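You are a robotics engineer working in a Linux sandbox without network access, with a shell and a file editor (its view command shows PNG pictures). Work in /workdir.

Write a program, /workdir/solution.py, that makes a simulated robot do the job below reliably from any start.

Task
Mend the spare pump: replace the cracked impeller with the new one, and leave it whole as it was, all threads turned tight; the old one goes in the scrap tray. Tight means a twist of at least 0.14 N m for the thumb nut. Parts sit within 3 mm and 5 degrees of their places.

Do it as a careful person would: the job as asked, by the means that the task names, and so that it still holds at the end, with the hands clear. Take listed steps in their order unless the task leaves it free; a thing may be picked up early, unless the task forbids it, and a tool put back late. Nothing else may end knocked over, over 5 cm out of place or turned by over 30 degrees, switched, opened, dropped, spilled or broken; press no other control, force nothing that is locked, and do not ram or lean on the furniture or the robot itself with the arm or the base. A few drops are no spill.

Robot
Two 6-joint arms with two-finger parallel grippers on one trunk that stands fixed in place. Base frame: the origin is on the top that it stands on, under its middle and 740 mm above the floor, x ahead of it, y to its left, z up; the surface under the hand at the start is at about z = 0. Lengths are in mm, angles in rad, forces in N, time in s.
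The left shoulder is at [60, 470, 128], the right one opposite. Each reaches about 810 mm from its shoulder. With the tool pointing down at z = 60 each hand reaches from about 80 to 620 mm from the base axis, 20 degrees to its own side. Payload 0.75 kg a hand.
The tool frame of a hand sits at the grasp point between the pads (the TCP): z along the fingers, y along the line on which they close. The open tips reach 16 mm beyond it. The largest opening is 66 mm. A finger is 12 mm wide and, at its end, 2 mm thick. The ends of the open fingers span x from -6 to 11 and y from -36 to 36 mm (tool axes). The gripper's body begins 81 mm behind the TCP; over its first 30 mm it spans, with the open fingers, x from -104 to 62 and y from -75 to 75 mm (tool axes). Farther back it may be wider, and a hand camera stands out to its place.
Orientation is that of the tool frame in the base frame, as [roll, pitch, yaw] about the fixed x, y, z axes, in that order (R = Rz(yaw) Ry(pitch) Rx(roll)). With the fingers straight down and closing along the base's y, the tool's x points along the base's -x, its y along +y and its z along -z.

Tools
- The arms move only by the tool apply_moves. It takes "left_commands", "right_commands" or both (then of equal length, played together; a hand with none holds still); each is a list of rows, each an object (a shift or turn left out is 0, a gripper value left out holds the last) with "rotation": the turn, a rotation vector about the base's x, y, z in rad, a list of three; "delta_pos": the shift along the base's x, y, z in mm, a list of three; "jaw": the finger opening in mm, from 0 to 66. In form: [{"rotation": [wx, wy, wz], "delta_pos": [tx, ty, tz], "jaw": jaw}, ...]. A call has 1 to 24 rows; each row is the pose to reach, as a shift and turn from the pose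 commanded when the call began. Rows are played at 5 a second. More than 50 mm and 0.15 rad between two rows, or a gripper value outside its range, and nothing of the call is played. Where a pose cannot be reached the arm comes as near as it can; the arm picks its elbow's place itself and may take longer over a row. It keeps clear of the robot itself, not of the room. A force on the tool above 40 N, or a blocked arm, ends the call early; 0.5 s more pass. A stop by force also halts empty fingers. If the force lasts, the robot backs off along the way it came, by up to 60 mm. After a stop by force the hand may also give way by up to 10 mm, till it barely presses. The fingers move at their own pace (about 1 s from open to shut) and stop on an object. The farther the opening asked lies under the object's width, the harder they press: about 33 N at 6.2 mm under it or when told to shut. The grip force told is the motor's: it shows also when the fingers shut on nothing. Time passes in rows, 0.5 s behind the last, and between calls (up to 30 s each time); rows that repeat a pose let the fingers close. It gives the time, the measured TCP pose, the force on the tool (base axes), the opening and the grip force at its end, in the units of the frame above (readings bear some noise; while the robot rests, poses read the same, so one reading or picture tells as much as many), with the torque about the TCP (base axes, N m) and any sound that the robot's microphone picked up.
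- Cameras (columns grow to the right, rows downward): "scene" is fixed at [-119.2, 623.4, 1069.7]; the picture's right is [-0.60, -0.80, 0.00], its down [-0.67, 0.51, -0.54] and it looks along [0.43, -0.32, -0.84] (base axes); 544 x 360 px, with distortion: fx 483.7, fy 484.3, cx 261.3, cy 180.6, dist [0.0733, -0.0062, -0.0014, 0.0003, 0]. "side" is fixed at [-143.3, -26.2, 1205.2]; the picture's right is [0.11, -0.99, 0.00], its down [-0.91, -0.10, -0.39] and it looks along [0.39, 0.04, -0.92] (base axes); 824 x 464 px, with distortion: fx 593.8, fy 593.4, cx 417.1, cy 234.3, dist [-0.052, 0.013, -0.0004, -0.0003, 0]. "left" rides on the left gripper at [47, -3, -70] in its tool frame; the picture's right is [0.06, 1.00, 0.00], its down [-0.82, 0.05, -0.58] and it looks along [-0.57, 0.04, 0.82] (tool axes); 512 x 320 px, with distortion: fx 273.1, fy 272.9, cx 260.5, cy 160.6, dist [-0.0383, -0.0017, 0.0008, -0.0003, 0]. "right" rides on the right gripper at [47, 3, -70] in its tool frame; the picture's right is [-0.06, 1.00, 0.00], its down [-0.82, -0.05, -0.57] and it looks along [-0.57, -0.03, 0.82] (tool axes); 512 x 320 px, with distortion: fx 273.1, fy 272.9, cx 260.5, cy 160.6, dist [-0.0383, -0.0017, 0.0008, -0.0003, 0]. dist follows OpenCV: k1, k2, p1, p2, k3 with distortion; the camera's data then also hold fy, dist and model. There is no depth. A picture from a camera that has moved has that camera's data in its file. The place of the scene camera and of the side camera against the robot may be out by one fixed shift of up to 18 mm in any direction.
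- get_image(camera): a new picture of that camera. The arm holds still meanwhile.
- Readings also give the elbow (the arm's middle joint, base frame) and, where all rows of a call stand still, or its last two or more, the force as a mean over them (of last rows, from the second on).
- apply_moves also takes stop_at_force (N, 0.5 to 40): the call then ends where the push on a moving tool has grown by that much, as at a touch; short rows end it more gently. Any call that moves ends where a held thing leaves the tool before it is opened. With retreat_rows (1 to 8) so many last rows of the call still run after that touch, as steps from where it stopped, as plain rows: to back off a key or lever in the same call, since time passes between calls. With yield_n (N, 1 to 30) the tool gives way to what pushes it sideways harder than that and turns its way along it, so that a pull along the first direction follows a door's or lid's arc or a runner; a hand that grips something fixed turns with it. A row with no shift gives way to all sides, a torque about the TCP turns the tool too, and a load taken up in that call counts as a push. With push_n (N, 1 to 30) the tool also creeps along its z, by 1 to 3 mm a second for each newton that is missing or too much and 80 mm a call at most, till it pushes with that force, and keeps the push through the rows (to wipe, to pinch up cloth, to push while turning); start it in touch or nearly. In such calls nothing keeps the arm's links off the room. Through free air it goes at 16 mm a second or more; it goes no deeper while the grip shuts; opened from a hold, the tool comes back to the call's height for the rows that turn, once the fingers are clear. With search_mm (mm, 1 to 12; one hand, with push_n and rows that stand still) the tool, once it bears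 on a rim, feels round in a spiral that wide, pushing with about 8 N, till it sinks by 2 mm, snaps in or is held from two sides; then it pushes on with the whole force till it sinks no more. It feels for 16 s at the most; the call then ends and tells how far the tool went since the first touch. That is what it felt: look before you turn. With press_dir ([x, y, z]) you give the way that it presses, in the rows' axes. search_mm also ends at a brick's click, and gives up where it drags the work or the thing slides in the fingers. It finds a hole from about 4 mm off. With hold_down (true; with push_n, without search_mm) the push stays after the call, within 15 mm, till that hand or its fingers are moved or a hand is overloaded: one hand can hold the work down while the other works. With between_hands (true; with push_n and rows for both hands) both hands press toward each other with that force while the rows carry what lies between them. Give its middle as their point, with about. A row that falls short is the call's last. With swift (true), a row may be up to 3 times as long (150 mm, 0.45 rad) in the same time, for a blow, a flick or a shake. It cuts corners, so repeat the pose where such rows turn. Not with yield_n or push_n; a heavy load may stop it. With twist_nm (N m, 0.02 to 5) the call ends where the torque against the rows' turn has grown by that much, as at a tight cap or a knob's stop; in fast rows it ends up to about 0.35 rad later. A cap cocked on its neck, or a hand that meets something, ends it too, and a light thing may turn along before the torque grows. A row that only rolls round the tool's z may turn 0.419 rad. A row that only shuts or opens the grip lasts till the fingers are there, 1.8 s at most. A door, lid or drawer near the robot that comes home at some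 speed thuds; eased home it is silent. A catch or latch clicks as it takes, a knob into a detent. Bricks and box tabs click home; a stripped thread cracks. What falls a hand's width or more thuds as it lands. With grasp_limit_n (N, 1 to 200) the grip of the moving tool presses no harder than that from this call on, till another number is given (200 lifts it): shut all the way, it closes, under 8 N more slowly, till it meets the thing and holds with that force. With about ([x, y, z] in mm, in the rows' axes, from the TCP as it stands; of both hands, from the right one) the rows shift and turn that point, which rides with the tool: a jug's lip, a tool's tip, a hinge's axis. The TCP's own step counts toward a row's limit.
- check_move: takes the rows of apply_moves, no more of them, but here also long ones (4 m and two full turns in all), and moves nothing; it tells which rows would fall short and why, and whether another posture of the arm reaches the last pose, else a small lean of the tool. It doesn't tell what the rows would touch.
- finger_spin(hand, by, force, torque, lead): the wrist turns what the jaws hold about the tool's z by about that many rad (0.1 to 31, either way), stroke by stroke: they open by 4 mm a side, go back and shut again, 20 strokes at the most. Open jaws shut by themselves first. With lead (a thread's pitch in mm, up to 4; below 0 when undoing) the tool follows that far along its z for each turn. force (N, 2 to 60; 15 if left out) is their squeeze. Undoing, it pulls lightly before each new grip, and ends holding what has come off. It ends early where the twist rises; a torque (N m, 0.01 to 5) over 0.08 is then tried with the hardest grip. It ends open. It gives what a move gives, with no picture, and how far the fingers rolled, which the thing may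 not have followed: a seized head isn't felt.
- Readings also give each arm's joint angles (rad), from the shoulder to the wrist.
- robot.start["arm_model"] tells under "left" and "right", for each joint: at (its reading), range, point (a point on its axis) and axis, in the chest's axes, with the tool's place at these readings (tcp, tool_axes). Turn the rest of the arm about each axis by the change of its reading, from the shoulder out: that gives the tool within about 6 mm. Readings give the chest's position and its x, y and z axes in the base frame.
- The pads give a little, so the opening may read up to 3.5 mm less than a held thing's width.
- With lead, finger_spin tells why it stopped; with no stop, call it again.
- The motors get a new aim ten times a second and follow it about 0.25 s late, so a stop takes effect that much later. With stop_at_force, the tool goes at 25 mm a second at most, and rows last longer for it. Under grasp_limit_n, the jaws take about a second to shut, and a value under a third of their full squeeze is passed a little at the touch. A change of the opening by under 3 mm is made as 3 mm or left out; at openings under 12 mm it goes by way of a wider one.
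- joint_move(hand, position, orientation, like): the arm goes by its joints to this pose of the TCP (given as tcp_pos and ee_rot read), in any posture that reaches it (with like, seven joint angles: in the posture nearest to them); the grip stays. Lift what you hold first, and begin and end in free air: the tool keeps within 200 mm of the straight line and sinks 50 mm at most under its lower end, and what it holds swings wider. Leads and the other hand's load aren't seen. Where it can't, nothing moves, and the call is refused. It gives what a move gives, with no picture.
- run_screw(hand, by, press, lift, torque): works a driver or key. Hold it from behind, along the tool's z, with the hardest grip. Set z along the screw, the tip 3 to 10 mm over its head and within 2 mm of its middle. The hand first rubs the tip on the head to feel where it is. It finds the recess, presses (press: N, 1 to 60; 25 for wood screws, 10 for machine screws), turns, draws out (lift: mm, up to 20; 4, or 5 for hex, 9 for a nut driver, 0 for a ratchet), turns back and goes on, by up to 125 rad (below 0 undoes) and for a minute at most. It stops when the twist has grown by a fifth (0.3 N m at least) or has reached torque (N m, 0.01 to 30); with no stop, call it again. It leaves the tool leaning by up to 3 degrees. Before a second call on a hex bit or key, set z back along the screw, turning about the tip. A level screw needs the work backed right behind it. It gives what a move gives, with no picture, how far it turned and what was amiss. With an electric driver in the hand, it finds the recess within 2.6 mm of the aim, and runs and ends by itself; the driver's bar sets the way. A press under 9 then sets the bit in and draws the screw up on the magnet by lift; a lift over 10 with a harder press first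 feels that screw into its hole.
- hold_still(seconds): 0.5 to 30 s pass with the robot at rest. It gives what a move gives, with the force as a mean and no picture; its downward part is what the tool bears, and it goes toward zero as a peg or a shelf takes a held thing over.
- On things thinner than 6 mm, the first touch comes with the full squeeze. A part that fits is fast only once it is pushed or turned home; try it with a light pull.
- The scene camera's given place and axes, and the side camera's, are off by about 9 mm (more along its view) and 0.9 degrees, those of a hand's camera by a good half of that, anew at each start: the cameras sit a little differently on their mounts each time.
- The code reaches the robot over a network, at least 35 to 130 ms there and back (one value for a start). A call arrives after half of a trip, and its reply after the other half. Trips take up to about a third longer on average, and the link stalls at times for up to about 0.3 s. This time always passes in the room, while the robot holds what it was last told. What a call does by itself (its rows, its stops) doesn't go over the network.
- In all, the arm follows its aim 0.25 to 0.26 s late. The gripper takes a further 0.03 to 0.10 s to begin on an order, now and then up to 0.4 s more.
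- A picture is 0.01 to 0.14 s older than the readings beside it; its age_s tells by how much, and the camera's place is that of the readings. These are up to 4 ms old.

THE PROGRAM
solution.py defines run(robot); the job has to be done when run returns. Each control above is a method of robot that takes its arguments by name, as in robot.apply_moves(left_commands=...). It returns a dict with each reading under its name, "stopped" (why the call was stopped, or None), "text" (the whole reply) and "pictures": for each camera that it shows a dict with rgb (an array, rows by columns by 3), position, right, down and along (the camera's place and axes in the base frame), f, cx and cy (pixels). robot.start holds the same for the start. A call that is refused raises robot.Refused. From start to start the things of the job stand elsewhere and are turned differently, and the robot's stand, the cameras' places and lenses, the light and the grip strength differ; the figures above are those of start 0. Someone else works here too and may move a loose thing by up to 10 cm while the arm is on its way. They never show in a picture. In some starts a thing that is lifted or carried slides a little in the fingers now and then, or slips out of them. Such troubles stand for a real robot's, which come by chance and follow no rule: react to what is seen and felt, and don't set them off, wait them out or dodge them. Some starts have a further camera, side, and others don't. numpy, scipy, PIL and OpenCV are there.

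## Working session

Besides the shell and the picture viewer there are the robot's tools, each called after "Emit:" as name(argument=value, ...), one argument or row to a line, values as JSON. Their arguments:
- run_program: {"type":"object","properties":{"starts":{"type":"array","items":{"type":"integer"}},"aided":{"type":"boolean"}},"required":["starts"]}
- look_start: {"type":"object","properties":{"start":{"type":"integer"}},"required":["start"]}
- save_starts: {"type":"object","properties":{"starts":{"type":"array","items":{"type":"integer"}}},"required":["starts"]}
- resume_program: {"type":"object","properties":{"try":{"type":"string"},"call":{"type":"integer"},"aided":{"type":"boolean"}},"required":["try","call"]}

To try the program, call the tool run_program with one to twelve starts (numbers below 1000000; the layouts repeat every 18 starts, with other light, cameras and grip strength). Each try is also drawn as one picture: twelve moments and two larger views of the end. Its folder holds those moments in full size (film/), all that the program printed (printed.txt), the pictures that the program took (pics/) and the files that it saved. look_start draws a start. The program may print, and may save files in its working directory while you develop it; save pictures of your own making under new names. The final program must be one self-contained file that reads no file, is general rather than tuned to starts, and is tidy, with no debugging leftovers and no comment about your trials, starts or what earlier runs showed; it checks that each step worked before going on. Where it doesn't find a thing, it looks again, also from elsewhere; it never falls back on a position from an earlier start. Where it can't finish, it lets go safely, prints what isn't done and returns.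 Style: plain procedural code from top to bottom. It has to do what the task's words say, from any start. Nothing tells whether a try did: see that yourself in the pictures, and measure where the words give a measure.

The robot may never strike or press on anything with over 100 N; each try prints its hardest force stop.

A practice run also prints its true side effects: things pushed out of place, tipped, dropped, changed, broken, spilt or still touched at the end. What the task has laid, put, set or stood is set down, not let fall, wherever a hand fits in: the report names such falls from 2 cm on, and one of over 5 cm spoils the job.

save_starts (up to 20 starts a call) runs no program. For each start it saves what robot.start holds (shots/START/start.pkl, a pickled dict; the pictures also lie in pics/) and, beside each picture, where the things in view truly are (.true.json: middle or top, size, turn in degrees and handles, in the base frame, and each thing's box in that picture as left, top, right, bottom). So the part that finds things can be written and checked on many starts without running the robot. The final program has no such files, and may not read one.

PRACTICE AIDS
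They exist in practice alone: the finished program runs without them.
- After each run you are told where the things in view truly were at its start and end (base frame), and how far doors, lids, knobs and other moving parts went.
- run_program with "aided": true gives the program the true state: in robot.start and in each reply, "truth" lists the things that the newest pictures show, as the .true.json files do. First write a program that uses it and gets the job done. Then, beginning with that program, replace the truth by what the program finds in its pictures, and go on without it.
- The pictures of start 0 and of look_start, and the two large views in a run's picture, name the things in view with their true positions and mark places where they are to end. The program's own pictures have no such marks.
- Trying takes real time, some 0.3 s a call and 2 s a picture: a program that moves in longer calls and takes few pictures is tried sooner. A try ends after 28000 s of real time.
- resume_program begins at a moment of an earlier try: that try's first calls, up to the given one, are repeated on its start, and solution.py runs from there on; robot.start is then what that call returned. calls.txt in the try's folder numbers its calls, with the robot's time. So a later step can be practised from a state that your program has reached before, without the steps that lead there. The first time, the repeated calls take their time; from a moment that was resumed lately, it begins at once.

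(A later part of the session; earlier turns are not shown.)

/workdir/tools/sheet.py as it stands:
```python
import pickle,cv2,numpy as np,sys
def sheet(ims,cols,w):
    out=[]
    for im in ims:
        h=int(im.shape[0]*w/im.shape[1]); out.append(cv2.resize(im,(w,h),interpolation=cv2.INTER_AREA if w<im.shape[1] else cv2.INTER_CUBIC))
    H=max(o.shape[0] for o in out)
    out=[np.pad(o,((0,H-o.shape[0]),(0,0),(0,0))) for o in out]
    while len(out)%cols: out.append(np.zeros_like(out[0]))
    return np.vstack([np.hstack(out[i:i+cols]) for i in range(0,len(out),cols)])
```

View /workdir/view/scene_a.png

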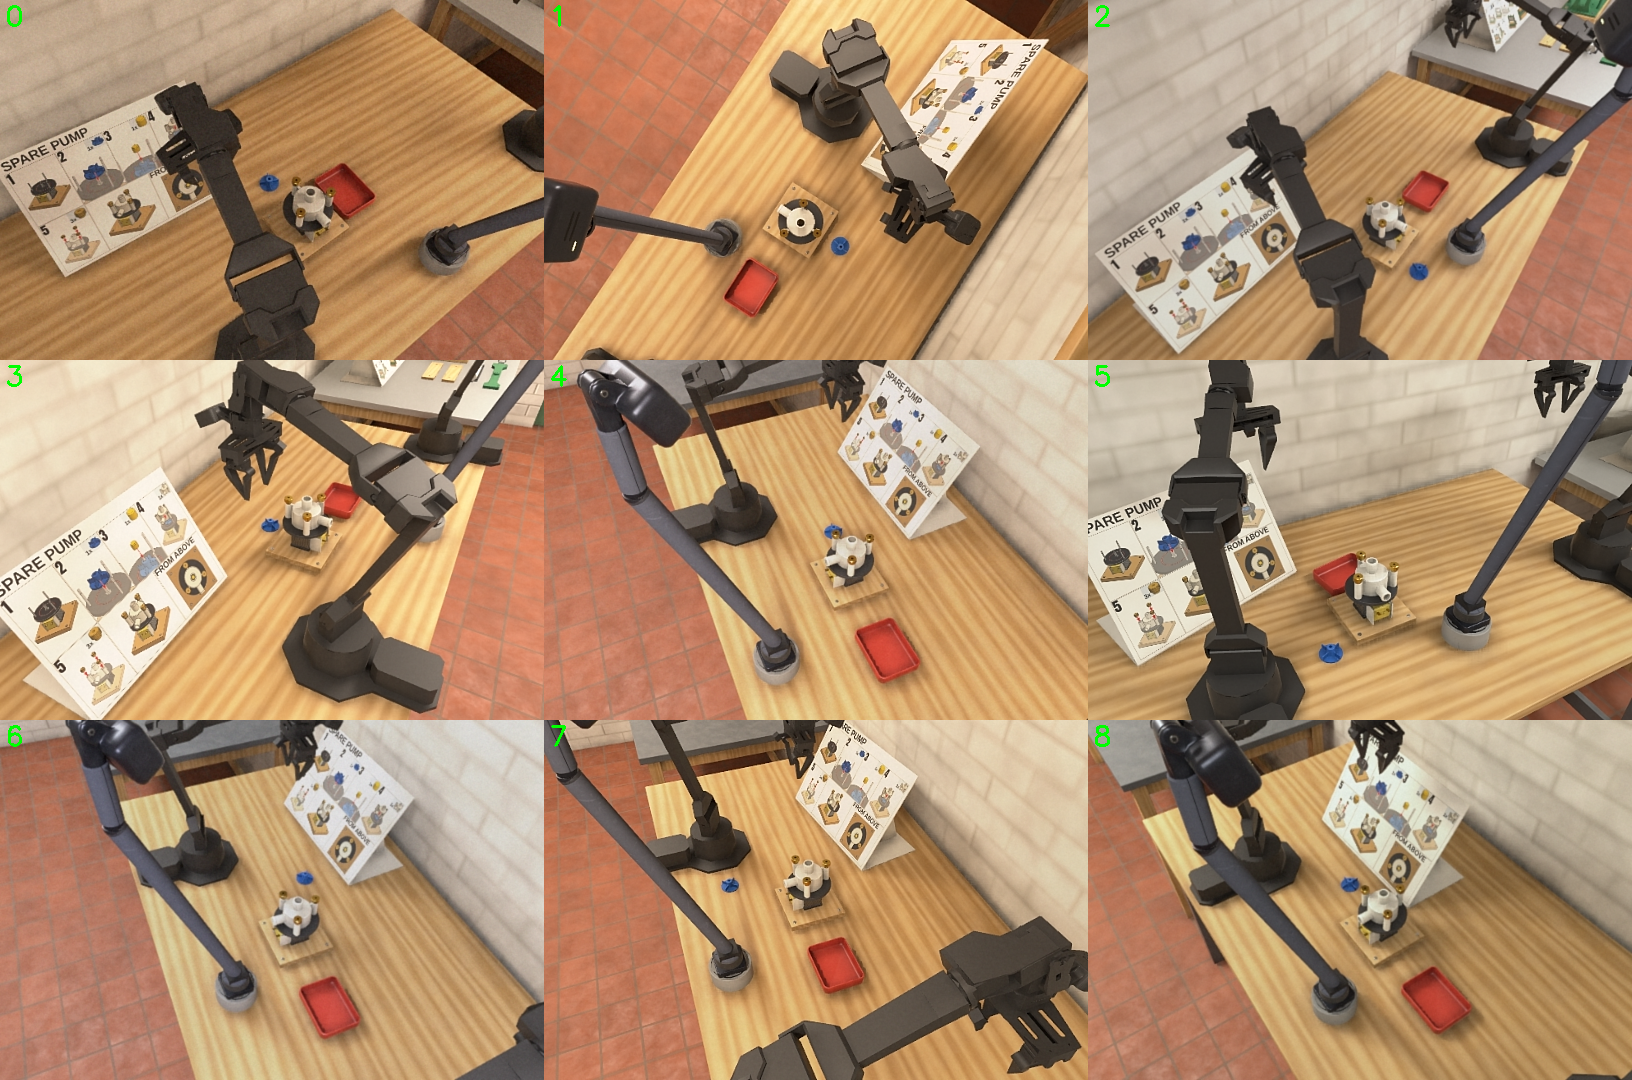

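View /workdir/view/scene_b.png

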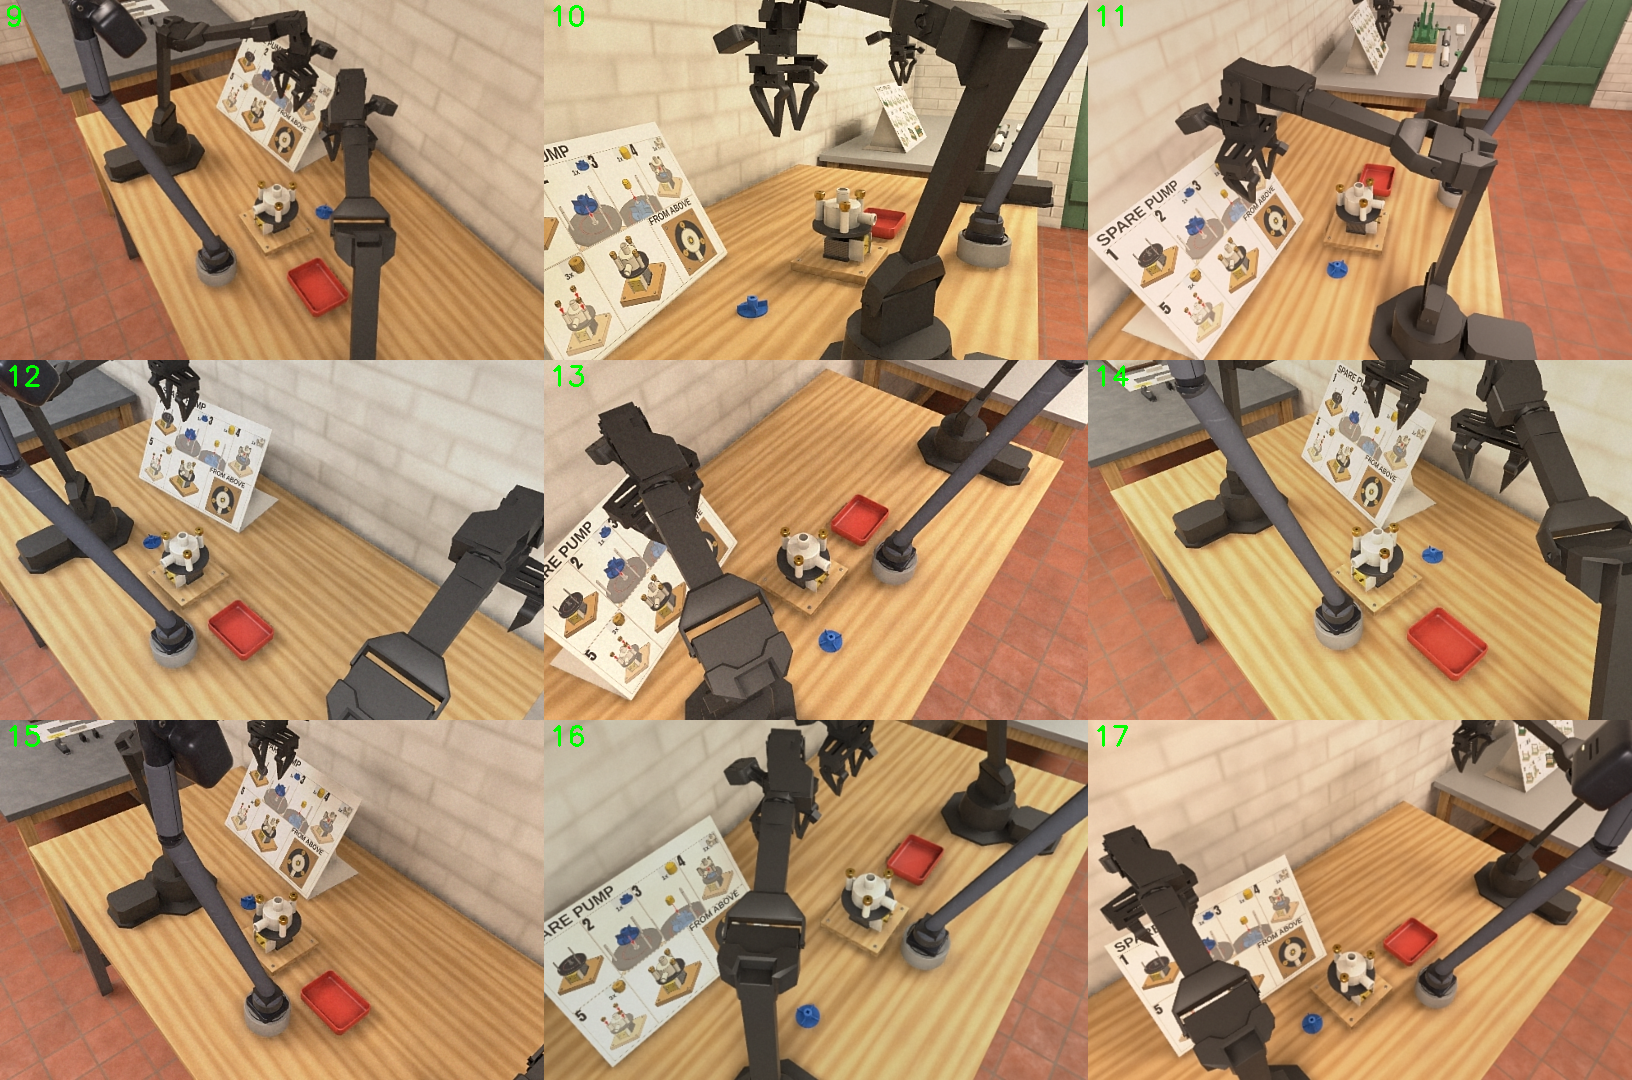

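```bash
cd /workdir; cat > tools/base.py <<'E'
import numpy as np, cv2, pickle, time
from scipy.spatial.transform import Rotation as Rot
np.set_printoptions(precision=2, suppress=True, linewidth=200)
DOWN=np.diag([-1.,1,-1])
def rz(a): return Rot.from_rotvec([0,0,a]).as_matrix()
def ry(a): return Rot.from_rotvec([0,a,0]).as_matrix()
def rx(a): return Rot.from_rotvec([a,0,0]).as_matrix()
S={}
def pose(r,h='left'):
    return np.array(r[h+'_tcp_pos'],float), Rot.from_euler('xyz',r[h+'_ee_rot']).as_matrix()
def init(robot):
    S['robot']=robot; S['r']=robot.start; S['log']=[]
    for h in('left','right'):
        S[h]=list(pose(robot.start,h))
def go(p,R=None,jaw=None,h='left',step=30,hold=0,**kw):
    p=np.array(p,float)
    p0,R0=S[h]
    if R is None: R=R0
    w=Rot.from_matrix(R@R0.T).as_rotvec()
    n=max(1,int(np.ceil(max(np.linalg.norm(p-p0)/step,np.linalg.norm(w)/0.14))))
    parts=int(np.ceil(n/(24-hold)))
    n=int(np.ceil(n/parts))
    for k in range(parts):
        rows=[]
        for i in list(range(1,n+1))+[n]*hold:
            row={'delta_pos':list((p-p0)*i/n/parts),'rotation':list(w*i/n/parts)}
            if jaw is not None: row['jaw']=jaw
            rows.append(row)
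        r=S['robot'].apply_moves(**{h+'_commands':rows},**kw)
    S[h]=[p,R]; S['r']=r
    return r
def snap(tag,cam='left'):
    r=S['robot'].get_image(camera=cam)
    S['log'].append((tag,r,S['r'],[x.copy() for x in S['left']]))
    return r
def dump():
    pickle.dump(S['log'],open('log.pkl','wb'))
E
cat tools/base.py > solution.py; cat >> solution.py <<'E'
def run(robot):
    init(robot)
    print(robot.start.keys())
    r=go([330,480,330],DOWN); print(r['text']); print(r.keys(), r['pictures'].keys())
    r=snap('leaf'); print(r.keys()); print(r['text']); print(r.get('truth'))
    go([400,480,290],ry(-0.35)@DOWN); snap('leaf2')
    go([420,400,270],ry(-0.35)@DOWN); snap('leaf3')
    go([420,580,270],ry(-0.35)@DOWN); snap('leaf4')
    go([300,400,300],DOWN)
    for p,yaw in [([200,200,260],0),([220,200,200],0),([250,230,200],-1.57),([250,170,200],1.57),([280,200,200],2.6)]:
        r=go(p,rz(yaw)@DOWN); print(p,yaw,r['text']); r=snap('pump'); 
    go([250,200,260],DOWN)
    go([380,200,260],DOWN)
    go([380,200,60],DOWN); snap('imp')
    go([397,198,42],DOWN); snap('imp')
    go([380,200,260],DOWN)
    dump()
E
```

```text
(no output)
```

Emit:
run_program(
  starts=[0],
  aided=true,
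)

```text
start 0: the program ran to its end; ended at 33 s after 26 calls; force stops 0; side effects: none; picture: runs/003_start0/film.png
truly, at the start (base frame, mm): new impeller middle [397.0, 198.0, 11.0], turned -115.0 degrees; pump housing middle [245.0, 200.0, 117.0], turned -90.0 degrees; thumb nut middle [298.0, 200.0, 132.0], turned -90.0 degrees; thumb nut middle [230.0, 244.0, 132.0], turned -90.0 degrees; thumb nut middle [230.0, 156.0, 132.0], turned -90.0 degrees; scrap top [259.0, 66.0, 4.0], turned 178.0 degrees; leaflet middle [554.0, 503.0, 133.0], turned -94.0 degrees; scrap tray middle [259.0, 66.0, 14.0], turned 178.0 degrees
truly, at the end (base frame, mm): new impeller middle [397.0, 198.0, 11.0], turned -115.0 degrees; pump housing middle [245.0, 200.0, 117.0], turned -90.0 degrees; thumb nut middle [298.0, 200.0, 132.0], turned -90.0 degrees; thumb nut middle [230.0, 244.0, 132.0], turned -90.0 degrees; thumb nut middle [230.0, 156.0, 132.0], turned -90.0 degrees; scrap top [259.0, 66.0, 4.0], turned 178.0 degrees; scrap tray middle [259.0, 66.0, 14.0], turned 178.0 degrees; leaflet middle [554.0, 503.0, 133.0], turned -94.0 degrees

chest axes: [[1.0, 0.0, 0.0], [0.0, 1.0, 0.0], [0.0, 0.0, 1.0]]
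[250, 230, 200] -1.57 time: 14.8
left_tcp_pos: [249.8, 228.1, 197.5]
left_ee_rot: [-3.131, -0.002, 1.572]
left_force: [1.5, -2.6, 0.2]
left_ft_torque: [-0.06, -0.15, -0.01]
left_opening: 66.0
left_grip_force: 0.1
left_joint angles: [0.901, -0.159, 0.0, 1.852, 0.007, 1.459, -0.668]
left_elbow: [67.0, 460.8, 433.9]
right_tcp_pos: [300.5, -470.0, 324.5]
right_ee_rot: [-3.14, -0.014, 3.14]
right_force: [0.3, -0.2, 0.4]
right_ft_torque: [-0.02, 0.01, -0.01]
right_opening: 66.0
right_grip_force: 0.0
right_joint angles: [0.002, -0.333, 0.0, 1.588, -0.002, 1.901, 0.002]
right_elbow: [17.9, -470.1, 430.8]
left joints allow a turn about the tool's z of: [2.269, -3.665]
chest position: [-0.0, -0.1, 127.9]
chest axes: [[1.0, 0.0, 0.0], [0.0, 1.0, 0.0], [0.0, 0.0, 1.0]]
[250, 170, 200] 1.57 time: 20.1
left_tcp_pos: [248.3, 172.7, 198.0]
left_ee_rot: [3.138, 0.026, -1.578]
left_force: [-2.1, 4.5, -1.3]
left_ft_torque: [0.11, 0.0, -0.01]
left_opening: 66.0
left_grip_force: 0.0
left_joint angles: [1.012, -0.003, 0.0, 1.677, -0.01, 1.492, 2.576]
left_elbow: [90.9, 419.9, 428.1]
right_tcp_pos: [300.5, -470.0, 324.5]
right_ee_rot: [-3.14, -0.014, 3.14]
right_force: [-0.5, -0.4, 1.1]
right_ft_torque: [0.0, 0.0, -0.04]
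right_opening: 66.0
right_grip_force: 0.2
right_joint angles: [0.002, -0.333, 0.0, 1.588, -0.002, 1.901, 0.002]
right_elbow: [17.9, -470.1, 430.8]
left joints allow a turn about the tool's z of: [5.585, -0.349]
chest position: [-0.0, -0.1, 127.9]
chest axes: [[1.0, 0.0, 0.0], [0.0, 1.0, 0.0], [0.0, 0.0, 1.0]]
[280, 200, 200] 2.6 time: 21.8
left_tcp_pos: [266.0, 186.6, 198.2]
left_ee_rot: [-3.138, 0.031, -1.032]
left_force: [0.6, -1.6, 1.6]
left_ft_torque: [0.08, -0.01, -0.01]
left_opening: 66.0
left_grip_force: 0.0
left_joint angles: [0.946, -0.005, 0.0, 1.677, -0.005, 1.499, 3.056]
left_elbow: [93.9, 423.0, 428.1]
left hand out of reach, approached as far as the arm can: row 5 (row 5: joint 6 at its end (1 is at the shoulder); short by 2.0 mm and 0.087 rad)
right_tcp_pos: [300.5, -470.0, 324.5]
right_ee_rot: [-3.14, -0.014, 3.14]
right_force: [1.2, 0.1, 0.2]
right_ft_torque: [-0.04, 0.0, -0.02]
right_opening: 66.0
right_grip_force: 0.1
right_joint angles: [0.002, -0.333, 0.0, 1.588, -0.002, 1.901, 0.002]
right_elbow: [17.9, -470.1, 430.8]
left joints allow a turn about the tool's z of: [6.109, 0.0]
chest position: [-0.0, -0.1, 127.9]
chest axes: [[1.0, 0.0, 0.0], [0.0, 1.0, 0.0], [0.0, 0.0, 1.0]]
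```

```bash
cd /workdir; ls runs/003_start0 runs/003_start0/pics; head -c 3500 runs/003_start0/printed.txt; cat runs/003_start0/calls.txt | cut -c1-150 | head -30
```

```text
runs/003_start0:
calls.txt
film
film.png
log.pkl
pics
printed.txt
solution.py

runs/003_start0/pics:
000_left.json
000_left.png
000_right.json
000_right.png
000_scene.json
000_scene.png
000_side.json
000_side.png
002_left.json
002_left.png
004_left.json
004_left.png
006_left.json
006_left.png
009_left.json
009_left.png
012_left.json
012_left.png
015_left.json
015_left.png
017_left.json
017_left.png
020_left.json
020_left.png
022_left.json
022_left.png
027_left.json
027_left.png
029_left.json
029_left.png
dict_keys(['stopped', 'text', 'time', 'left_tcp_pos', 'left_ee_rot', 'left_force', 'left_ft_torque', 'left_opening', 'left_grip_force', 'left_joint angles', 'left_elbow', 'right_tcp_pos', 'right_ee_rot', 'right_force', 'right_ft_torque', 'right_opening', 'right_grip_force', 'right_joint angles', 'right_elbow', 'chest position', 'chest axes', 'truth', 'pictures', 'arm_model'])
time: 1.4
left_tcp_pos: [332.3, 481.0, 325.6]
left_ee_rot: [-3.14, -0.016, -3.138]
left_force: [0.3, -1.0, -3.2]
left_ft_torque: [0.05, -0.14, 0.01]
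left_opening: 66.0
left_grip_force: 0.1
left_joint angles: [-0.042, -0.229, 0.0, 1.489, 0.002, 1.899, -0.037]
left_elbow: [50.0, 470.2, 434.1]
right_tcp_pos: [300.5, -469.9, 324.7]
right_ee_rot: [-3.14, -0.012, 3.14]
right_force: [-0.3, -0.4, 0.1]
right_ft_torque: [-0.02, 0.02, 0.01]
right_opening: 66.0
right_grip_force: 0.1
right_joint angles: [0.002, -0.333, 0.0, 1.587, -0.002, 1.901, 0.002]
right_elbow: [17.9, -470.1, 430.8]
left joints allow a turn about the tool's z of: [2.967, -2.967]
chest position: [-0.0, -0.1, 127.9]
chest axes: [[1.0, 0.0, 0.0], [0.0, 1.0, 0.0], [0.0, 0.0, 1.0]]
dict_keys(['stopped', 'text', 'time', 'left_tcp_pos', 'left_ee_rot', 'left_force', 'left_ft_torque', 'left_opening', 'left_grip_force', 'left_joint angles', 'left_elbow', 'right_tcp_pos', 'right_ee_rot', 'right_force', 'right_ft_torque', 'right_opening', 'right_grip_force', 'right_joint angles', 'right_elbow', "left joints allow a turn about the tool's z of", 'chest position', 'chest axes', 'truth', 'pictures']) dict_keys([])
dict_keys(['stopped', 'text', 'taken', 'truth', 'pictures'])
taken
[{'name': 'new impeller', 'centre': [397.0, 198.0, 11.0], 'size': [50.0, 50.0, 22.0], 'yaw': -115.0, 'tilt': 0, 'foot_top_z': [0.0, 22.0]}, {'name': 'pump housing', 'centre': [245.0, 200.0, 117.0], 'size': [103.0, 121.0, 68.0], 'yaw': -90.0, 'tilt': 0, 'foot_top_z': [83.0, 151.0]}, {'name': 'thumb nut', 'centre': [298.0, 200.0, 132.0], 'size': [21.0, 21.0, 16.0], 'yaw': -90.0, 'tilt': 0, 'foot_top_z': [124.0, 140.0]}, {'name': 'thumb nut', 'centre': [230.0, 244.0, 132.0], 'size': [21.0, 21.0, 16.0], 'yaw': -90.0, 'tilt': 0, 'foot_top_z': [124.0, 140.0]}, {'name': 'thumb nut', 'centre': [230.0, 156.0, 132.0], 'size': [21.0, 21.0, 16.0], 'yaw': -90.0, 'tilt': 0, 'foot_top_z': [124.0, 140.0]}, {'name':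 'scrap', 'top': [259.0, 66.0, 4.0], 'size': [124.0, 94.0], 'yaw': 178.0}, {'name': 'leaflet', 'centre': [554.0, 503.0, 133.0], 'size': [420.0, 193.0, 265.0], 'yaw': -94.0, 'tilt': 0, 'foot_top_z': [0.0, 265.0]}]
[200, 200, 260] 0 time: 10.4
left_tcp_pos: [199.2, 202.5, 258.0]
left_ee_rot: [3.126, 0.005, 3.14]
left_force: [-1.9, 3.1, -2.4]
left_ft_torque: [0.11, 0.08, -0.01]
left_opening: 66.0
left_grip_force: 0.0
left_joint angles: [1.098, -0.18, 0.0, 1.672, -0.01, 1.662, 1.094]
left_elbow: [62.0, 465.9, 434.0]
right_tcp_pos: [300.5, -470.0, 324.6]
right_ee_rot: [-3.14, -0.014, 3.14]
right_force: [-0.4, -0.3, 0.4]
right_ft_torque: [-0.01, 0.0, -0.01]
right_opening: 66.0
right_grip_force: 0.0
right_joint angles: [0.002, -0.333, 0.0, 1.588, -0.002, 1.901, 0.002]
right_elbow: [17.9, -470.1, 430.8]
left joints allow a turn about the tool's z of: [4.014, -1.92]
chest position: [-0.0, -0.1, 127.9]
chest axes: [[1.0, 0.0, 0.0], [0.0, 1.0, 0.0], [0.0, 0.0, 1.0]]
[220, 200, 200] 0 time: 11.7
left_tcp_pos: [218.1, 199.2, 204.2]
left_ee_rot: [3.138, 0.012, 3.14]
left_force: [-0.3, -0.6, 2.2]
left_ft_torque: [0.15, 0.09, 0.02]
left_opening: 66.0
left_grip_force: 01 1.4 s apply_moves
2 1.5 s get_image
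3 2.7 s apply_moves
4 2.8 s get_image
5 4.0 s apply_moves
6 4.1 s get_image
7 5.9 s apply_moves
8 6.0 s get_image
9 8.2 s apply_moves
10 10.4 s apply_moves
11 10.4 s get_image
12 11.7 s apply_moves
13 11.8 s get_image
14 14.8 s apply_moves
15 14.9 s get_image
16 20.1 s apply_moves
17 20.1 s get_image
18 21.8 s apply_moves
19 21.9 s get_image
20 26.2 s apply_moves
21 27.9 s apply_moves
22 29.9 s apply_moves
23 30.0 s get_image
24 30.8 s apply_moves
25 30.9 s get_image
26 33.1 s apply_moves
```

```bash
cd /workdir; python3 - <<'E'
import sys; sys.path.insert(0,'tools')
from sheet import *
d='runs/003_start0/pics/'
ims=[cv2.imread(d+f'{n:03d}_left.png')[::-1,::-1] for n in(2,4,6,9)]
cv2.imwrite('view/a.png',sheet(ims,2,900))
ims=[cv2.imread(d+f'{n:03d}_left.png') for n in(12,15,17,20,22,29)]
cv2.imwrite('view/b.png',sheet(ims,2,850))
E
```

```text
(no output)
```

View /workdir/view/a.png

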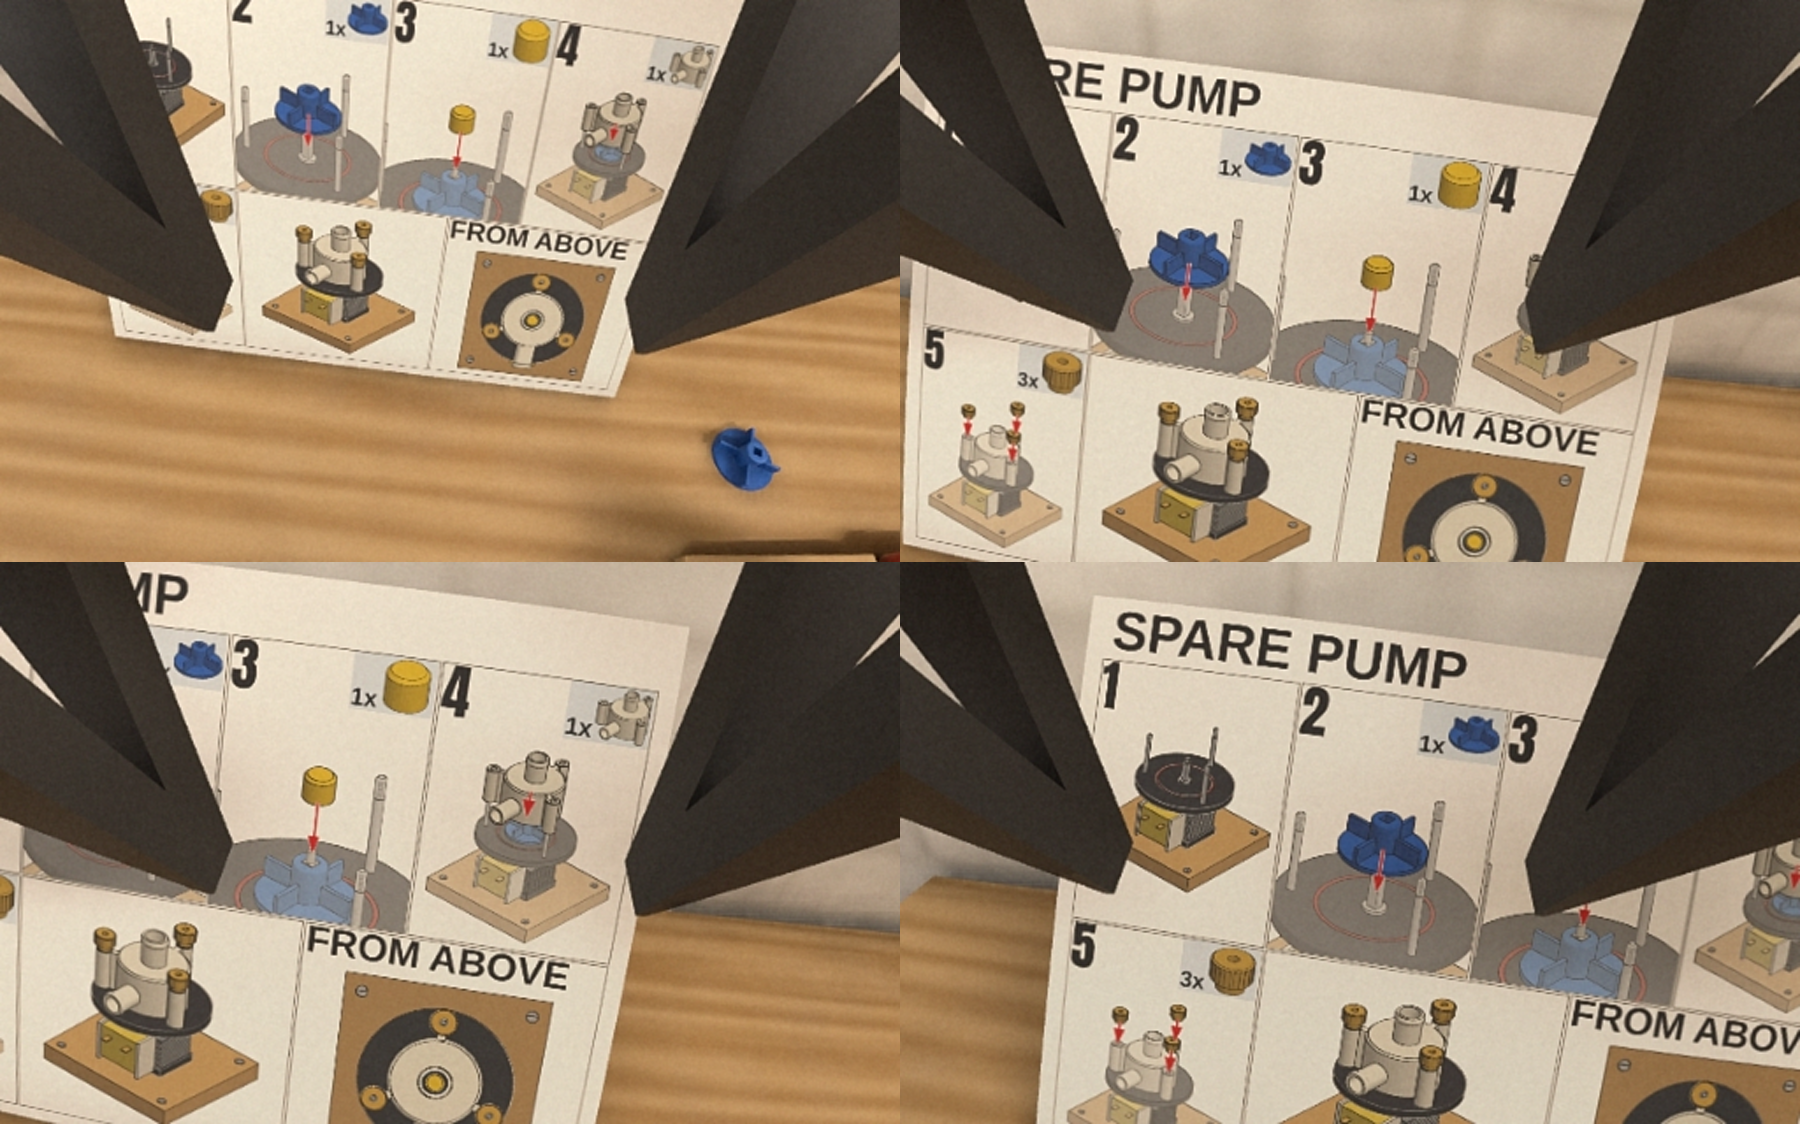

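View /workdir/view/b.png

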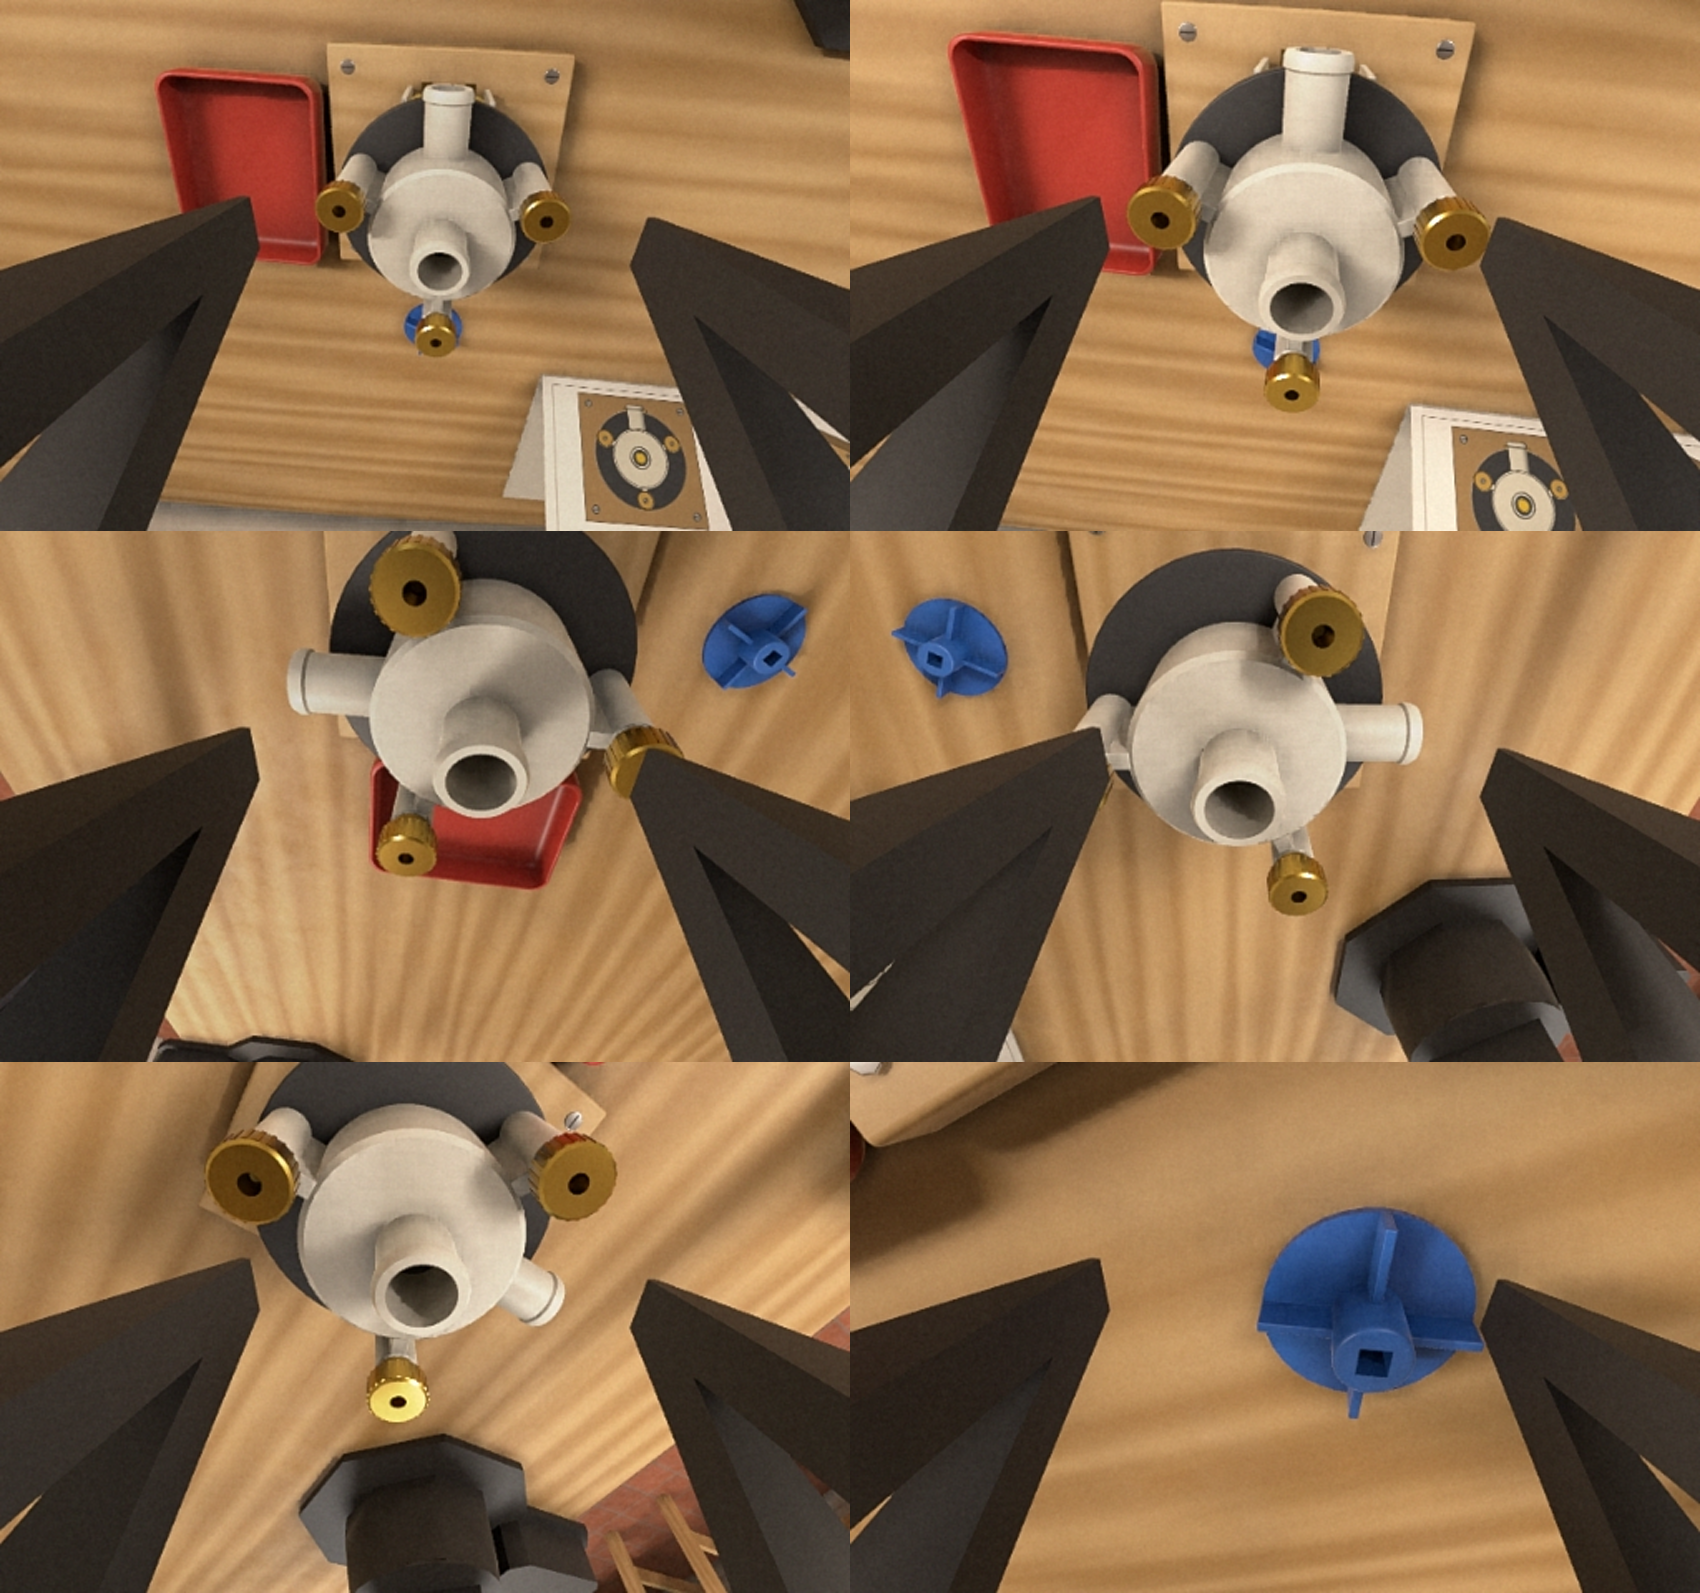

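```bash
cd /workdir; cat tools/base.py > solution.py; cat >> solution.py <<'E'
def run(robot):
    init(robot)
    go([300,330,260],DOWN)
    go([280,330,120],rz(-0.6)@DOWN)
    for j in (66,50,36,28,20,14,8,0,20,40,66):
        r=go(S['left'][0],jaw=j,hold=5); print(j,r['left_opening'],r['left_grip_force'],r['time']); snap('jaw')
    go([260,320,170],rz(-1.3)@DOWN)
    for p,yaw,t in [([250,310,130],-1.57,-0.8),([250,300,100],-1.57,-0.9),([250,310,180],-1.57,-0.5),([180,290,170],-0.9,-0.5),([170,200,200],0,-0.3),([250,200,200],0,0.3),([250,200,200],-0.8,0.3),([250,200,200],-2.4,0.2),([250,200,210],-3.1,0.0),([250,200,260],-3.1,0.3),([250,200,260],-1.57,0.5)]:
        r=go(p,rz(yaw)@ry(t)@DOWN); print(p,yaw,t,r['left_tcp_pos'],r['left_joint angles'],[l for l in r['text'].split('\n') if 'reach' in l]); r=snap('pump'); 
    go([380,200,260],rz(-0.5)@DOWN)
    go([390,200,60],rz(-0.5)@DOWN); snap('imp')
    go([397,198,45],rz(0.3)@DOWN); snap('imp')
    go([397,198,45],rz(-1.3)@DOWN); snap('imp')
    go([397,240,40],rz(-1.57)@ry(-0.6)@DOWN); snap('imp')
    go([380,220,260],rz(-1.57)@DOWN)
    dump()
E
```

```text
(no output)
```

Emit:
run_program(
  starts=[0],
  aided=true,
)

```text
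start 0: the program ran to its end; ended at 63 s after 57 calls; force stops 0; side effects: none; picture: runs/004_start0/film.png
truly, at the start (base frame, mm): new impeller middle [397.0, 198.0, 11.0], turned -115.0 degrees; pump housing middle [245.0, 200.0, 117.0], turned -90.0 degrees; thumb nut middle [298.0, 200.0, 132.0], turned -90.0 degrees; thumb nut middle [230.0, 244.0, 132.0], turned -90.0 degrees; thumb nut middle [230.0, 156.0, 132.0], turned -90.0 degrees; scrap top [259.0, 66.0, 4.0], turned 178.0 degrees; leaflet middle [554.0, 503.0, 133.0], turned -94.0 degrees; scrap tray middle [259.0, 66.0, 14.0], turned 178.0 degrees
truly, at the end (base frame, mm): new impeller middle [397.0, 198.0, 11.0], turned -115.0 degrees; pump housing middle [245.0, 200.0, 117.0], turned -90.0 degrees; thumb nut middle [298.0, 200.0, 132.0], turned -90.0 degrees; thumb nut middle [230.0, 244.0, 132.0], turned -90.0 degrees; thumb nut middle [230.0, 156.0, 132.0], turned -90.0 degrees; scrap top [259.0, 66.0, 4.0], turned 178.0 degrees; scrap tray middle [259.0, 66.0, 14.0], turned 178.0 degrees; leaflet middle [554.0, 503.0, 133.0], turned -94.0 degrees
66 66.0 0.1 4.6
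50 49.9 0.0 7.1
36 36.1 0.0 9.2
28 27.9 0.1 11.3
20 20.0 0.0 13.4
14 14.1 0.0 15.5
8 7.9 0.1 17.6
0 0.0 25.8 19.7
20 20.0 0.2 22.0
40 40.0 0.1 24.1
66 66.0 0.0 26.4
[250, 310, 130] -1.57 -0.8 [249.9, 311.5, 133.1] [0.08, -0.414, 0.0, 2.525, 0.901, 1.154, -1.939] []
[250, 300, 100] -1.57 -0.9 [248.5, 300.0, 104.0] [0.068, -0.29, 0.0, 2.611, 1.077, 1.1, -2.18] []
[250, 310, 180] -1.57 -0.5 [247.7, 310.1, 176.1] [0.316, -0.494, 0.0, 2.3, 0.52, 1.234, -1.396] []
[180, 290, 170] -0.9 -0.5 [179.0, 289.9, 172.7] [1.042, -0.817, 0.0, 2.485, -0.072, 0.979, 0.166] []
[170, 200, 200] 0 -0.3 [169.7, 202.9, 199.5] [1.393, -0.272, 0.0, 1.988, -0.314, 1.389, 1.44] []
[250, 200, 200] 0 0.3 [247.8, 203.5, 199.6] [0.831, 0.019, 0.0, 1.67, 0.208, 1.655, 0.833] []
[250, 200, 200] -0.8 0.3 [248.0, 201.3, 199.0] [0.932, 0.098, 0.0, 1.578, 0.047, 1.768, 0.14] []
[250, 200, 200] -2.4 0.2 [251.2, 199.9, 197.6] [1.065, -0.047, 0.0, 1.742, -0.182, 1.52, -1.314] []
[250, 200, 210] -3.1 0.0 [248.5, 200.9, 204.9] [0.956, -0.073, 0.0, 1.735, 0.003, 1.518, -2.143] []
[250, 200, 260] -3.1 0.3 [251.5, 199.5, 253.4] [1.107, -0.157, 0.0, 1.686, -0.253, 1.531, -2.002] []
[250, 200, 260] -1.57 0.5 [249.2, 200.3, 259.1] [1.091, 0.182, 0.0, 1.316, -0.253, 2.086, -0.564] []
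```

```bash
cd /workdir; python3 - <<'E'
import sys; sys.path.insert(0,'tools')
from sheet import *
L=pickle.load(open('runs/004_start0/log.pkl','rb'))
ims=[l[1]['pictures']['left']['rgb'][:,:,::-1] for l in L]
print([l[0] for l in L])
cv2.imwrite('view/a.png',sheet([ims[i] for i in (0,2,4,7)],2,768))
cv2.imwrite('view/b.png',sheet([ims[i] for i in (11,12,14,16,21,25)],2,850))
E
```

```text
['jaw', 'jaw', 'jaw', 'jaw', 'jaw', 'jaw', 'jaw', 'jaw', 'jaw', 'jaw', 'jaw', 'pump', 'pump', 'pump', 'pump', 'pump', 'pump', 'pump', 'pump', 'pump', 'pump', 'pump', 'imp', 'imp', 'imp', 'imp']
```

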